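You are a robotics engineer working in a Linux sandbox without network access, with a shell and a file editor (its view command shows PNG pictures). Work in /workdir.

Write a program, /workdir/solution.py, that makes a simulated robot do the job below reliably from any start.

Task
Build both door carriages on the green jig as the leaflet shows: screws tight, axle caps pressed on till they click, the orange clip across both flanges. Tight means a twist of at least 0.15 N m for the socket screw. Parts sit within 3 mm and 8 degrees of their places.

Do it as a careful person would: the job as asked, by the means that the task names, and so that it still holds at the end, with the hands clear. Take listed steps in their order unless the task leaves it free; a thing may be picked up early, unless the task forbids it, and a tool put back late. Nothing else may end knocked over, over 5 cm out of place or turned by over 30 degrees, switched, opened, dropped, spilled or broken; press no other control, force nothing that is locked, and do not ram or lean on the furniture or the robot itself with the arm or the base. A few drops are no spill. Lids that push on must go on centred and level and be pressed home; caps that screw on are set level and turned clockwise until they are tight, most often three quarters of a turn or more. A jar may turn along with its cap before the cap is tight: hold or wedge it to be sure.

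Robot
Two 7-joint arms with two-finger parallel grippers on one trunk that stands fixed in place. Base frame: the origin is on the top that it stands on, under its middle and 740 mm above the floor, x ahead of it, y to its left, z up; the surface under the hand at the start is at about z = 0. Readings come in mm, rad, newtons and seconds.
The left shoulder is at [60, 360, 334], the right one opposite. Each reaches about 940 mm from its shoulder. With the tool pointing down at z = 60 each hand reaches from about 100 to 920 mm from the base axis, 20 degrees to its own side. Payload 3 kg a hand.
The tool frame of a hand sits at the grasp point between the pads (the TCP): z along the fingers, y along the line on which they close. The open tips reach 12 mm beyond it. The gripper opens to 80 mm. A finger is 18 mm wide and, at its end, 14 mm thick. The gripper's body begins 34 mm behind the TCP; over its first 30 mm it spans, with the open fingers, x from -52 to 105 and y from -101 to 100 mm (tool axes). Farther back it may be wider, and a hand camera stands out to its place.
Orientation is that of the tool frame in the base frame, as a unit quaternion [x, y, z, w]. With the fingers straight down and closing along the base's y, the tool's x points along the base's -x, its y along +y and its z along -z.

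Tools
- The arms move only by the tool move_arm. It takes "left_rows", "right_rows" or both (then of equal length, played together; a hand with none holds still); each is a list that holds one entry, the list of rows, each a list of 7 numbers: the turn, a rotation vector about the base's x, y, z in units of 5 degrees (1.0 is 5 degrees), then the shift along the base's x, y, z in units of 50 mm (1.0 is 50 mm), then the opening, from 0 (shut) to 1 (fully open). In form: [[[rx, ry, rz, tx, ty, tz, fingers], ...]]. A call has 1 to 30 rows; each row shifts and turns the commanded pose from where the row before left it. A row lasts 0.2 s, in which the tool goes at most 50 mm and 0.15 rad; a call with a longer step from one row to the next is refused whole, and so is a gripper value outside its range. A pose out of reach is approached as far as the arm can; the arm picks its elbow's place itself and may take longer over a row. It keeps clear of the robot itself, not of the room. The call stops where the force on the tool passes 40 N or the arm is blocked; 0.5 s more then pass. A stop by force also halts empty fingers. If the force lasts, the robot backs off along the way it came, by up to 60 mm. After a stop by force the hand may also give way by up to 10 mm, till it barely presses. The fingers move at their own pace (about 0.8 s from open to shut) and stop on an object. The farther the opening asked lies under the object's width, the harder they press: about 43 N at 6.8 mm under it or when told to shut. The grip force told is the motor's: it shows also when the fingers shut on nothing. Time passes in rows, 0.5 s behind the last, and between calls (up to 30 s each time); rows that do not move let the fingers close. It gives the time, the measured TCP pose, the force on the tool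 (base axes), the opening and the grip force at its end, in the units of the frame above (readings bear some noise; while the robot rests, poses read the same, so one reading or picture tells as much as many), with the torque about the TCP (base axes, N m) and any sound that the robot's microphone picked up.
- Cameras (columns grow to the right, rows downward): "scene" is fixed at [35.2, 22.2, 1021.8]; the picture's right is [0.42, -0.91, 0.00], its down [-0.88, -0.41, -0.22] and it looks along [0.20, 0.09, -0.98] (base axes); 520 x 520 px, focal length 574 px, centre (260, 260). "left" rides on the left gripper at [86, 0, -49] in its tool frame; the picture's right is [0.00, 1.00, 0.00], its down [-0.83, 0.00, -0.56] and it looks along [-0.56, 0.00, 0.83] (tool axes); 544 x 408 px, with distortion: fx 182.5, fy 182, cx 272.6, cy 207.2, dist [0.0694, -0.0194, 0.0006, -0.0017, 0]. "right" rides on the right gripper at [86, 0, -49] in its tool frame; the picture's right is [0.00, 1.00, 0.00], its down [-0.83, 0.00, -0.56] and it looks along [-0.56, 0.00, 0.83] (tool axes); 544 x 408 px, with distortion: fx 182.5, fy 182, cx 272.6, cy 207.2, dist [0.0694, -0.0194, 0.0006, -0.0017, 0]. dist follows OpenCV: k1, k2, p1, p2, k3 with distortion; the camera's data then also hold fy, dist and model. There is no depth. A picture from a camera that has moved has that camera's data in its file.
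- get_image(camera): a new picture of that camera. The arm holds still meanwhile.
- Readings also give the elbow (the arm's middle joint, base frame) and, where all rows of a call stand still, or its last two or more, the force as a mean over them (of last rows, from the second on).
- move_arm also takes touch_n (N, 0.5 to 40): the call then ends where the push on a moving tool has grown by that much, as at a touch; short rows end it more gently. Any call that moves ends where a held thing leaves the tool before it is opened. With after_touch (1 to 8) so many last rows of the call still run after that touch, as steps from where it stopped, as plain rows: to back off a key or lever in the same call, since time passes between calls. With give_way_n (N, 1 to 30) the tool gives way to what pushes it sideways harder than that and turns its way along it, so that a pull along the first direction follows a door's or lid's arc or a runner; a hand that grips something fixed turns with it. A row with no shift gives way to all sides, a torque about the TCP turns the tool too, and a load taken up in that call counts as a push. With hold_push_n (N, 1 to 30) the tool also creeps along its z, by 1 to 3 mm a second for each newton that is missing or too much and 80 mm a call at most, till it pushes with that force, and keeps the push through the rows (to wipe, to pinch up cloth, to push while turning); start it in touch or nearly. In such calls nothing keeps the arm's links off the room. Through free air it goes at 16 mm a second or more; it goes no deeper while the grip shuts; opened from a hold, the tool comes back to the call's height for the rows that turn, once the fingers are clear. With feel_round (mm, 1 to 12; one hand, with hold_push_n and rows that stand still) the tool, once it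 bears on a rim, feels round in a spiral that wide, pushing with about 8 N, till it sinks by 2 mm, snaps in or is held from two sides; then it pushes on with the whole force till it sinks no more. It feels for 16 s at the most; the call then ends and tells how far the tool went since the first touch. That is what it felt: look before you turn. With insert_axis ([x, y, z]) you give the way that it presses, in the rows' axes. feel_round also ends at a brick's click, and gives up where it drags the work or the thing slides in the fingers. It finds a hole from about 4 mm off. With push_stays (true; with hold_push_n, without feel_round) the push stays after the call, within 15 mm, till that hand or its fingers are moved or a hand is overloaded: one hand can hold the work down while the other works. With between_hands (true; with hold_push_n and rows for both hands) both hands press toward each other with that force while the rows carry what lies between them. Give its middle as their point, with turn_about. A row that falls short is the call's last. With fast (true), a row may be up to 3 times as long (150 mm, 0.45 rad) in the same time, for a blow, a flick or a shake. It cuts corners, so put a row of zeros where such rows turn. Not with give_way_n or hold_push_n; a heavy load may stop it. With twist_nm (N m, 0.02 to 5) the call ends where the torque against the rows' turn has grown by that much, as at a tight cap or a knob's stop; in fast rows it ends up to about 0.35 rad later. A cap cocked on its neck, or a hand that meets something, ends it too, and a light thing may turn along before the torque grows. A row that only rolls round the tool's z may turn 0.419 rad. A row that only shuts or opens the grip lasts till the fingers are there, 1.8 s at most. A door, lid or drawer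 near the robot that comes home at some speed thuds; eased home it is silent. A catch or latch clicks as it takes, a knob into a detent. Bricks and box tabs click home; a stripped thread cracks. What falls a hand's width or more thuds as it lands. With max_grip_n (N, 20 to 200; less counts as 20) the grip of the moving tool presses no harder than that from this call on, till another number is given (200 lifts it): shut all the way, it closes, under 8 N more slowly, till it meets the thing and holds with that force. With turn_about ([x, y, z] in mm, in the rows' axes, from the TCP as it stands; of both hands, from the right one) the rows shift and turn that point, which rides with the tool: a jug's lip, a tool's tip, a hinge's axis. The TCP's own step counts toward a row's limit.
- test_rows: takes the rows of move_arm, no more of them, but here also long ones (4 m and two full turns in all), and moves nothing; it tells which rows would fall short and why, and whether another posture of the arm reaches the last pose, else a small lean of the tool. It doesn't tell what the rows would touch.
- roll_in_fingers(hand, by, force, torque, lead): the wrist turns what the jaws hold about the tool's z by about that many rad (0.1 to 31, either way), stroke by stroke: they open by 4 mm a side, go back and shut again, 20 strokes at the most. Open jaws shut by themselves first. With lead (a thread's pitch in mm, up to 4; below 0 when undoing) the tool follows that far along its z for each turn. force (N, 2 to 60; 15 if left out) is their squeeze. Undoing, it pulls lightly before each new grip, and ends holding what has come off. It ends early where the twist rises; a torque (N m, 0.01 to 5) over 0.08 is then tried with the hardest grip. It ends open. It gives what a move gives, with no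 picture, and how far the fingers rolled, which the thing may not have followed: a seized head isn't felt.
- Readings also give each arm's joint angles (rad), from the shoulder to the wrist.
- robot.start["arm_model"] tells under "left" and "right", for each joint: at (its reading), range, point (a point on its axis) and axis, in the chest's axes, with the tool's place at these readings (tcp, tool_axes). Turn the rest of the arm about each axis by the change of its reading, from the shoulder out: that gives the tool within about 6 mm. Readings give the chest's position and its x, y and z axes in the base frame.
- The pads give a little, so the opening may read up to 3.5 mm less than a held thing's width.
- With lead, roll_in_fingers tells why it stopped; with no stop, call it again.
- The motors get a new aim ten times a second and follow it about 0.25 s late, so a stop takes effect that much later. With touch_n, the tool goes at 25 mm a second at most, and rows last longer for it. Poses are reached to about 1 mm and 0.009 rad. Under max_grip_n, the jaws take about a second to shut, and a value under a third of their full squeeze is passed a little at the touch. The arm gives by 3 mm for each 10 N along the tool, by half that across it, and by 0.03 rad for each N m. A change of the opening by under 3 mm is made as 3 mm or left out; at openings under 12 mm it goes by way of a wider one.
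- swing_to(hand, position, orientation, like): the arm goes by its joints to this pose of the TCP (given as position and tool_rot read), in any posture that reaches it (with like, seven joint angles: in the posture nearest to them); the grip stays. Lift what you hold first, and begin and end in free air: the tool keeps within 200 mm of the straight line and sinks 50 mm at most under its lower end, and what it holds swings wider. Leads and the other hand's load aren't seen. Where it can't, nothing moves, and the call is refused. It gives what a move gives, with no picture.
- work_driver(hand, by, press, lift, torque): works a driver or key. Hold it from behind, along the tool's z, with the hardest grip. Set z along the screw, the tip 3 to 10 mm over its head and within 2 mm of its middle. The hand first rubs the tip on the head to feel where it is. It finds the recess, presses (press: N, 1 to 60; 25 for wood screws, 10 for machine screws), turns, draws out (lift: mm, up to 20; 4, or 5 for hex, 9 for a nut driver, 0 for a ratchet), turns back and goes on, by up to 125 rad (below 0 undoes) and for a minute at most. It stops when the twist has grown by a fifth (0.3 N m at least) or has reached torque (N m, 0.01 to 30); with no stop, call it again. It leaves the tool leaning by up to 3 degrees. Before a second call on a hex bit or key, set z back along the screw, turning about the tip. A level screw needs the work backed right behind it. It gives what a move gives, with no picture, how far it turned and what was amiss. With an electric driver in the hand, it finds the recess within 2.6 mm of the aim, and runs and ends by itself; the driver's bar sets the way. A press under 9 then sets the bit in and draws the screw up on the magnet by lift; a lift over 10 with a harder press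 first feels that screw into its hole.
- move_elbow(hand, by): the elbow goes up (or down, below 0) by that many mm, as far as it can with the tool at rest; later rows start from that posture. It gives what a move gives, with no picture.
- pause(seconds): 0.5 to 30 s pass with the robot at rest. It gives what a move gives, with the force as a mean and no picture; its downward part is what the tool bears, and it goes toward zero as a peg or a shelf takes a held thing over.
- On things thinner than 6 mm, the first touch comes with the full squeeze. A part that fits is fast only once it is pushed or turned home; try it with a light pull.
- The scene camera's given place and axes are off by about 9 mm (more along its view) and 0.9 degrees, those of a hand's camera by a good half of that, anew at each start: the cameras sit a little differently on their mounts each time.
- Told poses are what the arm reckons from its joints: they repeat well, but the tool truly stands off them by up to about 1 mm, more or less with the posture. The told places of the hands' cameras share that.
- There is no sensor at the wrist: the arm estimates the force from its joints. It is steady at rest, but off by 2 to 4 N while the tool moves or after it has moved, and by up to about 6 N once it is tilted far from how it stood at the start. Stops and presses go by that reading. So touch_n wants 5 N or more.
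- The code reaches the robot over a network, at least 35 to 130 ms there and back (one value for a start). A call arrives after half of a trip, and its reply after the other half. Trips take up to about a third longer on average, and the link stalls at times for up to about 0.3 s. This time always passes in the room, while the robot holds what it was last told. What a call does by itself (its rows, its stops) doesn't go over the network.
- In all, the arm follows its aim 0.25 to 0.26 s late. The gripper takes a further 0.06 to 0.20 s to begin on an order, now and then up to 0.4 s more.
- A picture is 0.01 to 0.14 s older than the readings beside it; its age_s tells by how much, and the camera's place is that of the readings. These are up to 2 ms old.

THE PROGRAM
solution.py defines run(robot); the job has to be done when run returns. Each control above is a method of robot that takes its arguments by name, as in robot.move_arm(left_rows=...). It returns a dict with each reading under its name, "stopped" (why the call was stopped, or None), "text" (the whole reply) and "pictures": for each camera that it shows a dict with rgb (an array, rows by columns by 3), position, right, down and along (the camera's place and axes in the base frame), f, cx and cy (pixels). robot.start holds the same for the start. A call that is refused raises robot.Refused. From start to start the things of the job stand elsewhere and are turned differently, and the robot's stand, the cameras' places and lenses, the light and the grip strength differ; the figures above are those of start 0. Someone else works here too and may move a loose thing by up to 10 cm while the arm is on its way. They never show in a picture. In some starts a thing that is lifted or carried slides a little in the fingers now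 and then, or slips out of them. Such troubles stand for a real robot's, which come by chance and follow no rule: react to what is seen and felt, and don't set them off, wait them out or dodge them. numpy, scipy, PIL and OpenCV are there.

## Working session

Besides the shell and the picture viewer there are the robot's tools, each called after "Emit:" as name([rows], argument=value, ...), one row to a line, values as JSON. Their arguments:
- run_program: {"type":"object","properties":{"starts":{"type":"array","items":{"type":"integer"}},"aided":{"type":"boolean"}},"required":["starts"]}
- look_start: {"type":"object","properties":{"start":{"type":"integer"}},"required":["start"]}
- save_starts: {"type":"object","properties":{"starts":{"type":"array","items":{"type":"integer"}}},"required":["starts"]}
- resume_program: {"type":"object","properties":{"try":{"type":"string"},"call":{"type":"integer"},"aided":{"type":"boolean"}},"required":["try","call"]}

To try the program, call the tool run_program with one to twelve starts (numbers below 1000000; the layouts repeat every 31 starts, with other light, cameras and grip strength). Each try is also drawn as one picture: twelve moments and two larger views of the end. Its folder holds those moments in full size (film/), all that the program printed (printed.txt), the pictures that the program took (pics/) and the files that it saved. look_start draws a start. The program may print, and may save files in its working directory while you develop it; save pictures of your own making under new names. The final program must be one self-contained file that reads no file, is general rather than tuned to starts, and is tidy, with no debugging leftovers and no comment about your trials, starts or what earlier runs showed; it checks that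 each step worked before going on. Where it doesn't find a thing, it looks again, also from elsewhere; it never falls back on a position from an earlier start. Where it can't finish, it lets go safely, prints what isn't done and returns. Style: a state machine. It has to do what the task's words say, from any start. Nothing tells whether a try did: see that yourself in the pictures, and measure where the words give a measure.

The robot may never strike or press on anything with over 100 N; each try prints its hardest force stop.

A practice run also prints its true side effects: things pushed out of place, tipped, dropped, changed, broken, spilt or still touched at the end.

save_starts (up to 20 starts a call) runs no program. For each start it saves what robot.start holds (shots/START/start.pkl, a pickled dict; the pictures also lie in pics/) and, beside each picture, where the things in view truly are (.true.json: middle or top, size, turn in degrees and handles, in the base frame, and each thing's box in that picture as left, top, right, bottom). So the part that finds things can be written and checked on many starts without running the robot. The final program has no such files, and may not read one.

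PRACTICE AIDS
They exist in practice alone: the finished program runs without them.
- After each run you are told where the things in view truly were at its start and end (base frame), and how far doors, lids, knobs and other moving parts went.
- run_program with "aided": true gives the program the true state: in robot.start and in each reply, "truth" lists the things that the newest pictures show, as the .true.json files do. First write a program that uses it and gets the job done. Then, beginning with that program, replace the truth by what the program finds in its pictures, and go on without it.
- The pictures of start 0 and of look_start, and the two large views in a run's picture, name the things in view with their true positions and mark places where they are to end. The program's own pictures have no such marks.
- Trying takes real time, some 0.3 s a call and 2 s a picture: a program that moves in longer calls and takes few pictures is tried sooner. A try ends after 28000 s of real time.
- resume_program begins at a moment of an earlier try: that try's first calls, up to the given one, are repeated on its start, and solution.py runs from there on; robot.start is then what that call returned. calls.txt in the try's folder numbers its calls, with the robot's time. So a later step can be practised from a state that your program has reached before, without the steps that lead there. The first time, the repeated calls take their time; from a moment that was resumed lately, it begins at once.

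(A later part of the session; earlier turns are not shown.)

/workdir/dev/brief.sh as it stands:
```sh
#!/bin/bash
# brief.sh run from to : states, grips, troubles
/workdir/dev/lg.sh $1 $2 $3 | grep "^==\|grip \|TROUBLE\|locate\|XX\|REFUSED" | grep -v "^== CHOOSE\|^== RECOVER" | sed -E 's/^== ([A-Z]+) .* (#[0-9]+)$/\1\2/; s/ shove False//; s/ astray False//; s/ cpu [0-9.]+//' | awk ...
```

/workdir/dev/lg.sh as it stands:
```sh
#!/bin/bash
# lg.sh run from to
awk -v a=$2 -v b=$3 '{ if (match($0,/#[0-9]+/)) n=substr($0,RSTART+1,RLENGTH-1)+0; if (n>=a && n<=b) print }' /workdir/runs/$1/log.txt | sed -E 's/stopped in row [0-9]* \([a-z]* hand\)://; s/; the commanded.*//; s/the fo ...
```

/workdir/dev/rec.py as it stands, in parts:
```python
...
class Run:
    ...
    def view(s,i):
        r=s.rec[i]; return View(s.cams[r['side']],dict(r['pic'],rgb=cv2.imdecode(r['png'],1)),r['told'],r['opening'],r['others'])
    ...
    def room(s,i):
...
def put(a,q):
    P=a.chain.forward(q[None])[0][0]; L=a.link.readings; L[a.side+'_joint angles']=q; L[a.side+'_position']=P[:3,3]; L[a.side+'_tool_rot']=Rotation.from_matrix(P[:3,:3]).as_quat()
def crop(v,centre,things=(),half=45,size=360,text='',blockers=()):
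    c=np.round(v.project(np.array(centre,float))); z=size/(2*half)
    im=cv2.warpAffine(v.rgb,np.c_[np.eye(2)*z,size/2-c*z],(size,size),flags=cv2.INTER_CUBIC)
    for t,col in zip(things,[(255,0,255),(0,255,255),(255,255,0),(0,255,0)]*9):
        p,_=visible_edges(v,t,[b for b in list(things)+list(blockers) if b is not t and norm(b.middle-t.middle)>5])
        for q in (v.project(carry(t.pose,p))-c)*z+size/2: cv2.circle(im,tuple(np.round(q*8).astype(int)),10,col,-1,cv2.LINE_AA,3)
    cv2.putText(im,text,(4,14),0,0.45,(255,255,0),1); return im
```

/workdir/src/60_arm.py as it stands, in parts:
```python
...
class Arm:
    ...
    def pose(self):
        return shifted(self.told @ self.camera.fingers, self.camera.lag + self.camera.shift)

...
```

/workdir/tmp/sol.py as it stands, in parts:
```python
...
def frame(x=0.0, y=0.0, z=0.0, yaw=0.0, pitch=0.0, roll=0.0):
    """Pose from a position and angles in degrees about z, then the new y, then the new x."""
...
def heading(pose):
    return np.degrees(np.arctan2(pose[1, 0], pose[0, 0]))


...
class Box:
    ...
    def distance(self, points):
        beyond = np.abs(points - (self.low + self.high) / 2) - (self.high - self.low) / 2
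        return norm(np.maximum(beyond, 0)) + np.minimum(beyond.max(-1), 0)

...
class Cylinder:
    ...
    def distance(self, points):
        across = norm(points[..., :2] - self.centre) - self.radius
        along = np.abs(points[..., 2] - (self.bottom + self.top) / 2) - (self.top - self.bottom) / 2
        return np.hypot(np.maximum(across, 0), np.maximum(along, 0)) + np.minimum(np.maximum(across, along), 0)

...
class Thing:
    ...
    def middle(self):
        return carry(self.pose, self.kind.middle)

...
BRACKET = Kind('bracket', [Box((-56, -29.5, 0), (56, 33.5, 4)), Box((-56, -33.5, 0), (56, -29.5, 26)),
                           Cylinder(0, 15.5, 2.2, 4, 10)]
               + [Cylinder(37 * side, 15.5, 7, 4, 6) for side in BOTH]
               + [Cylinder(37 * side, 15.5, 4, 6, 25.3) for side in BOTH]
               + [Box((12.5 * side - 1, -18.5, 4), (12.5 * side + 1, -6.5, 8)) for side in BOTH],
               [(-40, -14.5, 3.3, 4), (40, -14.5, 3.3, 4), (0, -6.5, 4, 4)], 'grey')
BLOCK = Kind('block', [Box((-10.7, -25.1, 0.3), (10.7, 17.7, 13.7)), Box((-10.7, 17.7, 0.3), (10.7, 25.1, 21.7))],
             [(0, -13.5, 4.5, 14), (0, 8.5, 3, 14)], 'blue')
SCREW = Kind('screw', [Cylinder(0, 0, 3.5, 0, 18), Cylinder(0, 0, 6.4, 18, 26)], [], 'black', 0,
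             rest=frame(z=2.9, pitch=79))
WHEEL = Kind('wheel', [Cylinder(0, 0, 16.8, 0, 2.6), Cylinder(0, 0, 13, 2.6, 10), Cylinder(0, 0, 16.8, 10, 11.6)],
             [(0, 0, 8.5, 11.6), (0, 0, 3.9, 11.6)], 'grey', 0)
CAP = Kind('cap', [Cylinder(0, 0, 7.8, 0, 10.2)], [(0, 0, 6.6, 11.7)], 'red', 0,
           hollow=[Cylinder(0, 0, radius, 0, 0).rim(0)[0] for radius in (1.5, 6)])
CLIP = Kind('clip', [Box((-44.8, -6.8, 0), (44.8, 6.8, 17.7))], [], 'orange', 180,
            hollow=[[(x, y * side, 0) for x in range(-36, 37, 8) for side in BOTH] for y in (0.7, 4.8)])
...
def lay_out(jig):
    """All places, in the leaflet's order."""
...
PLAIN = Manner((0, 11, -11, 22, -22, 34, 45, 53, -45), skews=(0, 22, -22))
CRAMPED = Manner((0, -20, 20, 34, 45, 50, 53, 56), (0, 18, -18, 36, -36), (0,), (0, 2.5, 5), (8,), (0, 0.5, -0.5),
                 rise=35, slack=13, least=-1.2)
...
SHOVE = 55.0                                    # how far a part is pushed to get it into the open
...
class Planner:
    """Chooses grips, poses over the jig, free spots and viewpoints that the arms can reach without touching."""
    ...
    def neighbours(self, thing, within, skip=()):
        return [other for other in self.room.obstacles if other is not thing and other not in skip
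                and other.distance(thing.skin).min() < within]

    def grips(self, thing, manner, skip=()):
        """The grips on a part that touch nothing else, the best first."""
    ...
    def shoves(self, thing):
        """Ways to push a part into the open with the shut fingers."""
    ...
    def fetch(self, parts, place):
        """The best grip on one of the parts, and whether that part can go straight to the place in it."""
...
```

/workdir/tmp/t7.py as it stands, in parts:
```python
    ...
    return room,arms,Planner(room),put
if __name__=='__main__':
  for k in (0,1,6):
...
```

```bash
cd /workdir; dev/brief.sh 042_start17 0 345 | cut -c1-220; grep -m1 "  loose" runs/042_start17/log.txt | cut -c1-900; dev/lg.sh 042_start17 324 334 | cut -c1-260
```

```text
SURVEY#0 
 grip bracket [246,258.3,13] right direct=True yaw -117 tilt 0 at [0,-31.5,20.5] w 4 op 19.0 cost 4.1
APPROACH#50 PICK#59 CARRY#65 FIT#70 CHECK#79 
 grip bracket [132,-89.6,13] right direct=False yaw 83 tilt 22 at [44.5,-31.5,22.5] w 4 op 19.0 cost 11.9
APPROACH#80 PICK#84 STAGE#91 
 grip bracket [150,-59.3,13] left direct=True yaw 150 tilt -11 at [0.8,-31.5,20.5] w 4 op 19.0 cost 6.4
APPROACH#97 PICK#107 CARRY#112 FIT#115 CHECK#122 
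 grip block [183.9,-200.6,11] left direct=True yaw -122 tilt -11 at [0,0.8,16] w 22 op 37.0 cost 5.4
APPROACH#123 PICK#127 CARRY#133 FIT#136 CHECK#143 
 grip block [407.4,-569.5,11] right direct=True yaw 6 tilt -11 at [0,0.8,16] w 22 op 37.0 cost 5.5
APPROACH#144 PICK#152 CARRY#159 FIT#165 CHECK#172 
 grip screw [384.2,-151.7,5.4] right direct=True yaw -6 tilt 41 at [24.2,0,16.7] w 13 op 28.0 cost 2.2
APPROACH#173 PICK#177 CARRY#184 FIT#191 CHECK#196 TIGHTEN#197 
 !! TROUBLE no way to take a screw
INSPECT#300 
 locate screw [395.6,-339.3,5.5] tilt 77 out 0.70 sup 0.70 shown 0.60 TRUE d=[0.4,0.3,-0.5] yaw=-110.0 tilt=79
 !! TROUBLE no way to take a screw
INSPECT#308 
 locate screw [395.4,-339.2,5.6] tilt 79 out 0.71 sup 0.65 shown 0.57 TRUE d=[0.6,0.2,-0.6] yaw=-110.0 tilt=79
 !! TROUBLE no way to take a screw
INSPECT#316 
 locate screw [395.3,-339.3,5.5] tilt 78 out 0.71 sup 0.65 shown 0.57 TRUE d=[0.7,0.3,-0.5] yaw=-110.0 tilt=79
 !! TROUBLE no way to take a screw
INSPECT#324 
 !! TROUBLE  the arm was blocked (arm near the robot's body)
INSPECT#330 
 locate screw [395.5,-339.2,5.1] tilt 80 out 0.72 sup 0.69 shown 0.83 TRUE d=[0.5,0.2,-0.1] yaw=-110.0 tilt=79
 !! TROUBLE no way to take a screw
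INSPECT#341 
  loose [('block', [407.4, -569.5, 11.0], 1.7), ('clip', [227.6, -469.7, 8.9], 1.8), ('cap', [298.3, -373.8, 5.1], 1.6), ('cap', [299.9, -510.9, 5.1], 1.6), ('cap', [380.4, -299.0, 5.1], 1.6), ('cap', [421.9, -300.3, 5.1], 1.7), ('screw', [384.2, -151.7, 5.4], 0.9), ('screw', [395.4, -339.4, 5.4], 2.4), ('bracket', [132.0, -89.6, 13.0], 1.8), ('block', [183.3, -200.8, 11.0], 1.8), ('wheel', [354.4, 91.7, 5.8], 1.1), ('wheel', [272.3, 112.8, 5.8], 1.0), ('wheel', [517.8, 99.1, 5.8], 1.7), ('bracket', [246.0, 258.3, 13.0], 1.8), ('wheel', [370.4, 419.0, 5.8], 1.6)] missing {}
 #324 541.1 r n=5  at [393.2,-337.5,132.3] F[-0.8,-0.8,-0.5] op 80.0  
== CHOOSE screw in the right bracket #324
== INSPECT screw in the right bracket #324
 #325 544.8 r n=15  at [416.6,-302.9,71.5] F[0.4,-0.4,0.8] op 80.0  
 #326 look r [59]
 #327 549.4 r n=19  at [392.3,-339.5,83.2] F[-0.3,-0.1,0.7] op 80.0  
 #328 look r [60]
 #329 555.9 r n=28  at [413.1,-358.3,109.6] F[-0.4,-0.6,0.6] op 80.0  
 #330 557.9 r n=10  at [401.7,-344.1,108.5] F[-0.7,0.7,0.6] op 80.0  [" the arm was blocked (arm near the robot's body)
 !! TROUBLE  the arm was blocked (arm near the robot's body)
== RECOVER screw in the right bracket #330
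== CHOOSE screw in the right bracket #330
== INSPECT screw in the right bracket #330
 #331 563.0 r n=22  at [375.5,-302.6,71.7] F[-0.9,0.5,-0.4] op 80.0  
 #332 look r [61]
 #333 567.0 r n=16  at [392.4,-340.7,83.6] F[0,-0.4,-0.9] op 80.0  
 #334 look r [62]
```

View /workdir/runs/042_start17/film.png

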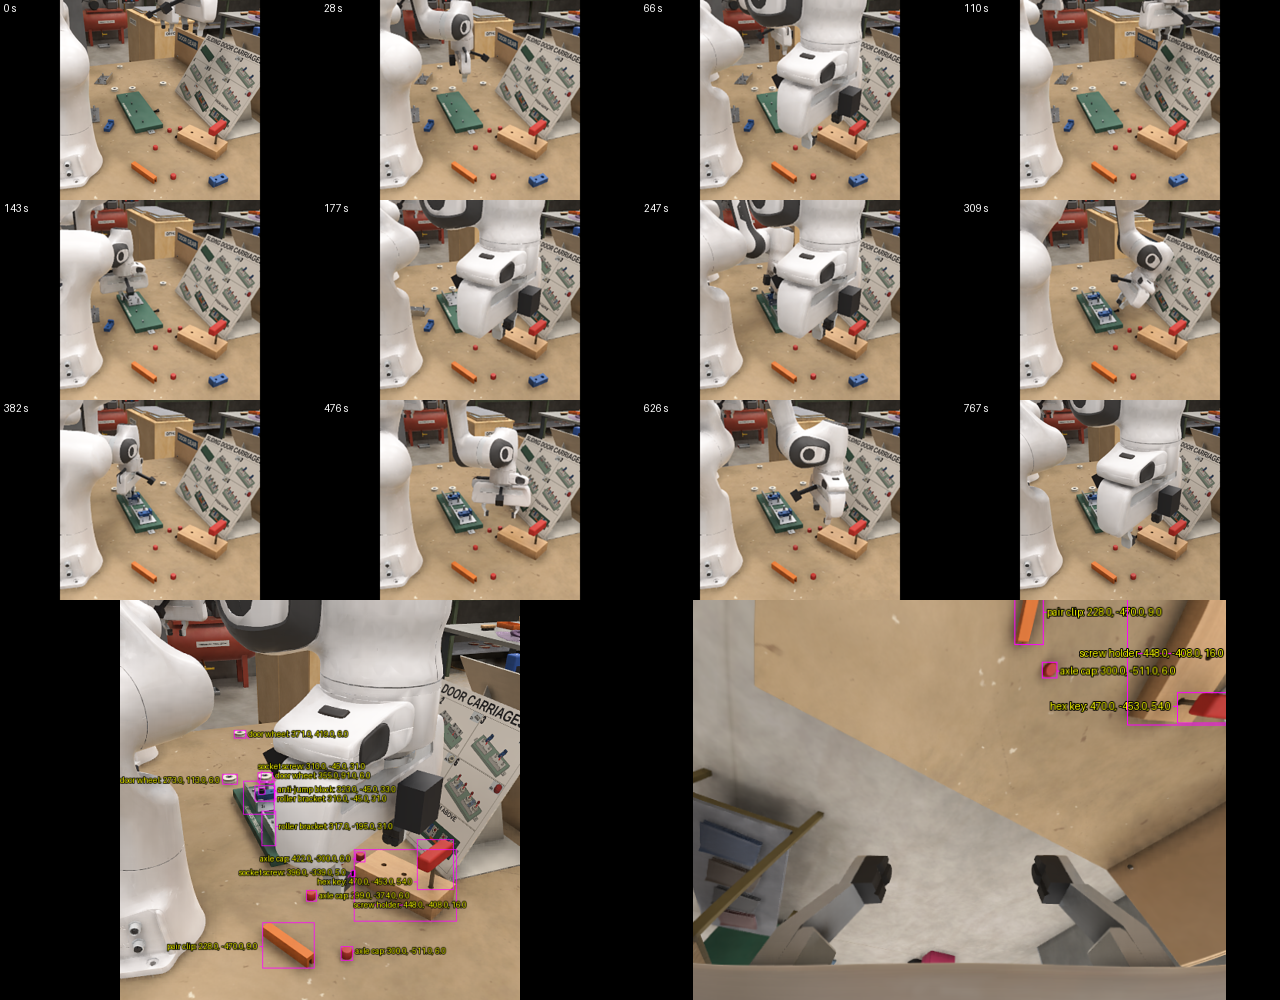

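```bash
cd /workdir; cat dev/why.py | head -40; cat > tmp/t27.py <<'E'
import sys; sys.path.insert(0,'/workdir/dev')
from rec import *
R=Run('042_start17'); room,arms=R.room(59); P=Planner(room)
th=[t for t in room.loose if t.kind is SCREW][0]; print(th.middle,heading(th.pose),th.astray is None, th.pose[:3,2])
for o in P.neighbours(th,80): print(o.kind.name,o.middle,round(o.distance(th.skin).min(),1))
t=time.time(); print(len(P.grips(th,PLAIN)),len(P.grips(th,CRAMPED)),len(P.shoves(th)),time.time()-t)
others=P.neighbours(th,150)
for angle in range(0,360,15):
    way=frame(yaw=angle)[:3,0]; print(angle,np.round([min(o.distance(th.skin+way*s).min() for o in others) for s in np.linspace(0,SHOVE,7)],1))
cv2.imwrite('tmp/a.png',np.hstack([crop(R.view(i),th.middle,[th],half=110,size=480)[...,::-1] for i in (59,60)]))
E
python tmp/t27.py
```

```text
import numpy as np
from sol import *
def why(room,arm,q,opening,load=None,skip=()):
    """limiting pairs for one posture"""
    poses,limbs=arm.chain.limbs(q[None]); small,palm=room.hand_balls(opening,load); hand=np.vstack([small,palm])
    c=np.concatenate([carry(poses,hand[:,:3]),limbs[:,:,:3]],1)[0]; r=np.r_[hand[:,3],limbs[0,:,3]+5]
    def nm(i): return 'finger' if i<len(small) else f'palm{hand[i,:3].round().tolist()}' if i<len(hand) else f'limb{i-len(hand)}'
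    out=[]
    d=c[len(small):,2]-r[len(small):]; out.append((d.min(),'table',nm(len(small)+d.argmin())))
    for t in room.things+room.body+[o.foot for o in room.arms]:
        if t in skip: continue
        d=t.distance(c)-r
        if t is arm.foot: d[len(hand):len(hand)+16]=99
        out.append((d.min(),t.kind.name,nm(d.argmin())))
    P=slice(len(small),len(hand)); ap=norm(c[P,None]-limbs[0,None,:9,:3])-r[P,None]-limbs[0,:9,3]; out.append((ap.min()-16,'self',nm(len(small)+np.unravel_index(ap.argmin(),ap.shape)[0])))
    for o in room.arms:
        if o is not arm:
            b=o.balls(o.parking); ap=norm(c[len(small):,None]-b[:,:3])-r[len(small):,None]-b[:,3]; i,j=np.unravel_index(ap.argmin(),ap.shape); out.append((ap.min()-15,f'other{j}',nm(len(small)+i)))
    return [(round(float(d),1),a,b) for d,a,b in sorted(out)[:2]]
[ 395.3 -339.3    5.4] 13.883994679500812 True [1.  0.2 0.2]
jig tabs [ 315.1 -119.8    2.5] 71.1
key holder [ 447.6 -408.2   41. ] -0.0
cap [ 380.6 -298.8    5.1] 29.9
cap [ 422.  -300.1    5.1] 26.0
jig [ 315.  -119.8   13.4] 69.7
0 0 0 0.8459534645080566
0 [ -0.   -4.1  -8.1 -10.8 -11.8  -9.1  -7.8]
15 [-0.  -1.8 -3.6 -5.4 -5.8 -4.5 -3. ]
30 [-0.   0.6  1.2  1.8  2.4  4.7  5.9]
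45 [-0.   2.9  5.9  3.2 -1.5 -2.3 -4.7]
60 [-0.   5.1  7.8 -1.3 -4.3 -4.6 -2.2]
75 [-0.   6.9  8.6  1.1 -2.7 -4.3  3.1]
90 [-0.   8.2 11.6  5.  -3.6 -4.6  0.8]
105 [-0.   9.  12.5  4.8 -3.4 -2.8  1.9]
120 [-0.   9.1 11.6  2.4 -4.4 -4.3 -3.2]
135 [-0.   8.6 13.   5.5 -2.3 -2.4  2.3]
150 [-0.   7.6 15.2  9.8  6.5  8.3 13.5]
165 [-0.   6.  12.  16.3 16.1 19.  24.3]
180 [-0.   4.   8.1 12.1 16.5 23.1 31. ]
195 [-0.   1.7  3.5  5.3  9.2 17.  25.6]
210 [-0.  -0.6 -1.2 -1.8  4.5 13.1 22. ]
225 [-0.  -3.  -5.9 -5.2  1.   9.6 18.3]
240 [-0.  -5.1 -9.8 -7.9 -3.3  4.3 11.9]
255 [ -0.   -6.9 -12.5 -12.7  -8.9  -3.6   2.5]
270 [ -0.   -8.3 -13.7 -15.1 -14.8 -12.1  -8.9]
285 [ -0.   -8.9 -13.9 -15.1 -15.1 -15.1 -15.1]
300 [ -0.   -8.9 -13.9 -15.1 -15.1 -15.1 -15.1]
315 [ -0.   -8.7 -13.9 -15.1 -15.1 -15.1 -15.1]
330 [ -0.   -7.7 -12.6 -15.1 -15.1 -15.1 -13.6]
345 [ -0.   -6.1 -10.8 -13.9 -14.  -13.6  -9.1]
```

View /workdir/tmp/a.png

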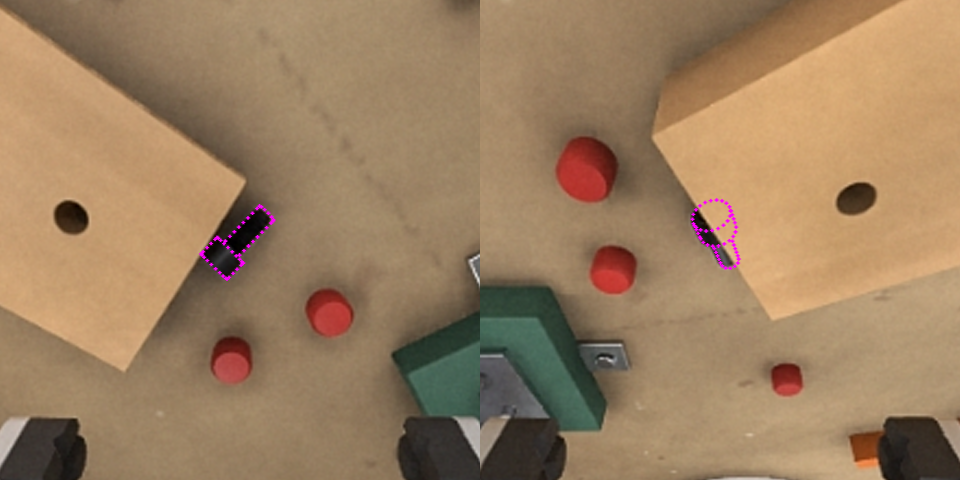

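```bash
cd /workdir; nproc; cat > tmp/t28.py <<'E'
"""synthetic: parts put against things in recorded rooms; how often is there no way?"""
import sys; sys.path.insert(0,'/workdir/dev')
from rec import *
from multiprocessing import Pool
def job(a):
    name,seed=a; R=Run(name); i=[k for k,r in enumerate(R.rec) if r['state']!='SURVEY'][0]
    g=np.random.default_rng(seed); out=[]
    for n in range(int(sys.argv[1])):
        room,arms=R.room(i); P=Planner(room); places=lay_out(room.jig)
        for a in arms: a.reach=lambda *p:2; put(a,a.parking)
        kind=[SCREW,SCREW,CAP,CAP,WHEEL,BLOCK,CLIP,BRACKET][g.integers(8)]
        room.loose.remove(next(t for t in room.loose if t.kind is kind))
        while True:
            th=Thing(kind,frame(g.uniform(60,600),g.uniform(-560,560),0,g.uniform(0,360))@kind.rest)
            hard=[o for o in room.obstacles if o not in room.loose]
            d=min(o.distance(th.skin).min()+o.kind.margin for o in hard)
            if 0<d<12 and min(o.distance(th.skin).min() for o in room.loose)>1 and th.middle[0]<room.fixtures[0].pose[0,3]+60 and min(th.distance(o.skin).min() for o in room.loose)>1: break
        room.loose.append(th); t=time.time()
        grip,direct=P.fetch([th],next(p for p in places if p.kind is kind))
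        how='none' if not grip else 'direct' if direct else 'shove' if grip.shove is not None else 'clear' if grip.thing is not th else 'plain' if grip.manner is PLAIN else 'cramped'
        w=min(hard,key=lambda o:o.distance(th.skin).min())
        out.append((how,kind.name,w.kind.name,name,th.pose,round(d,1),time.time()-t))
    return out
if __name__=='__main__':
    with Pool(4) as p: O=sum(p.map(job,[(f'042_start{k}',k) for k in range(12,21)]),[])
    print(Counter(o[0] for o in O),'max t',max(o[-1] for o in O))
    print(Counter(o[2] for o in O))
    for o in O:
        if o[0]=='none': print(o[1],o[2],o[3][9:],o[4][:2,3].round(),round(heading(o[4])),o[5])
    pickle.dump(O,open('tmp/t28.pkl','wb'))
E
time OMP_NUM_THREADS=1 python tmp/t28.py 25
```

```text
2
Counter({'direct': 71, 'none': 66, 'plain': 45, 'cramped': 34, 'shove': 7, 'clear': 2}) max t 8.422883987426758
Counter({'jig': 61, 'arm base': 48, 'leaflet': 41, 'key holder': 41, 'jig tabs': 19, 'post': 9, 'leaflet stand': 6})
wheel post 12 [62. 46.] 38 10.3
cap leaflet stand 12 [ 580. -290.] -39 5.1
cap key holder 12 [ 426. -479.] 36 5.2
screw leaflet 12 [554. -42.] 92 1.7
cap post 12 [68. 15.] 11 12.0
block arm base 13 [130. 288.] 110 8.3
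block arm base 13 [  81. -264.] 90 1.0
cap leaflet 13 [ 570. -185.] 78 6.5
screw leaflet 13 [522.  38.] -57 11.7
screw jig 13 [ 362. -197.] 141 5.9
clip leaflet 13 [538.  65.] 79 0.3
screw jig 13 [ 389. -139.] 124 1.8
cap arm base 13 [138. 411.] -72 10.7
cap arm base 13 [ 69. 454.] -75 6.0
screw leaflet 13 [549. 123.] -125 2.6
screw leaflet 13 [549. -31.] 144 1.2
screw arm base 14 [149. 363.] -96 7.6
cap arm base 14 [  86. -278.] -55 4.1
wheel post 14 [75. 17.] 44 10.5
screw leaflet stand 14 [ 556. -121.] 32 10.6
screw leaflet 14 [544. 250.] 128 4.0
block post 14 [70. 35.] -176 11.8
screw arm base 14 [145. 381.] -62 10.4
block leaflet stand 15 [ 591. -397.] 105 6.7
cap arm base 15 [  89. -274.] 2 9.0
screw leaflet 15 [541. -34.] -119 3.4
cap arm base 15 [129. 307.] -5 5.5
cap arm base 15 [138. 387.] -97 0.4
wheel arm base 16 [152. 330.] 171 6.1
cap jig 16 [256. -24.] -32 0.7
cap leaflet stand 16 [595. 185.] -107 6.6
cap leaflet 16 [538. -37.] 45 0.6
cap arm base 16 [ 67. 256.] -101 6.8
screw leaflet 16 [ 540. -189.] -87 1.4
cap key holder 16 [ 508. -335.] -69 0.1
cap arm base 17 [146. 326.] -20 10.3
clip arm base 17 [ 141. -349.] -75 0.3
screw arm base 17 [156. 325.] 142 1.7
screw jig 17 [ 296. -277.] -157 4.3
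wheel key holder 17 [ 423. -481.] -81 2.2
wheel arm base 17 [ 80. 263.] 132 8.0
clip jig 18 [ 248. -173.] 87 6.1
clip arm base 18 [115. 287.] -125 6.3
clip leaflet 18 [ 501. -139.] 94 8.9
screw leaflet 18 [ 504. -127.] -64 0.2
cap key holder 18 [ 418. -469.] 27 1.1
clip arm base 18 [150. 357.] 100 7.2
cap arm base 18 [ 140. -336.] -6 1.6
clip post 18 [ 72. -10.] -65 4.6
screw arm base 18 [ 132. -435.] 139 3.3
cap arm base 19 [ 146. -336.] 19 7.8
cap arm base 19 [142. 339.] -164 3.3
cap arm base 19 [ 80. 445.] -15 5.4
block arm base 19 [104. 270.] 64 0.5
screw arm base 19 [  93. -461.] 101 5.6
screw arm base 19 [ 144. -426.] 122 6.2
cap arm base 20 [ 86. 277.] -164 5.0
block arm base 20 [119. 284.] -37 8.5
wheel post 20 [69. 34.] 167 9.8
clip leaflet stand 20 [ 584. -153.] 9 3.8
cap jig tabs 20 [295. 245.] -168 1.0
wheel arm base 20 [110. 274.] 39 9.0
clip leaflet 20 [531.  32.] -79 3.2
screw arm base 20 [ 148. -363.] 35 11.9
cap leaflet 20 [537. -58.] -26 3.1
screw arm base 20 [130. 439.] -144 4.7
real	1m59.583s
user	3m38.387s
sys	0m2.451s
```

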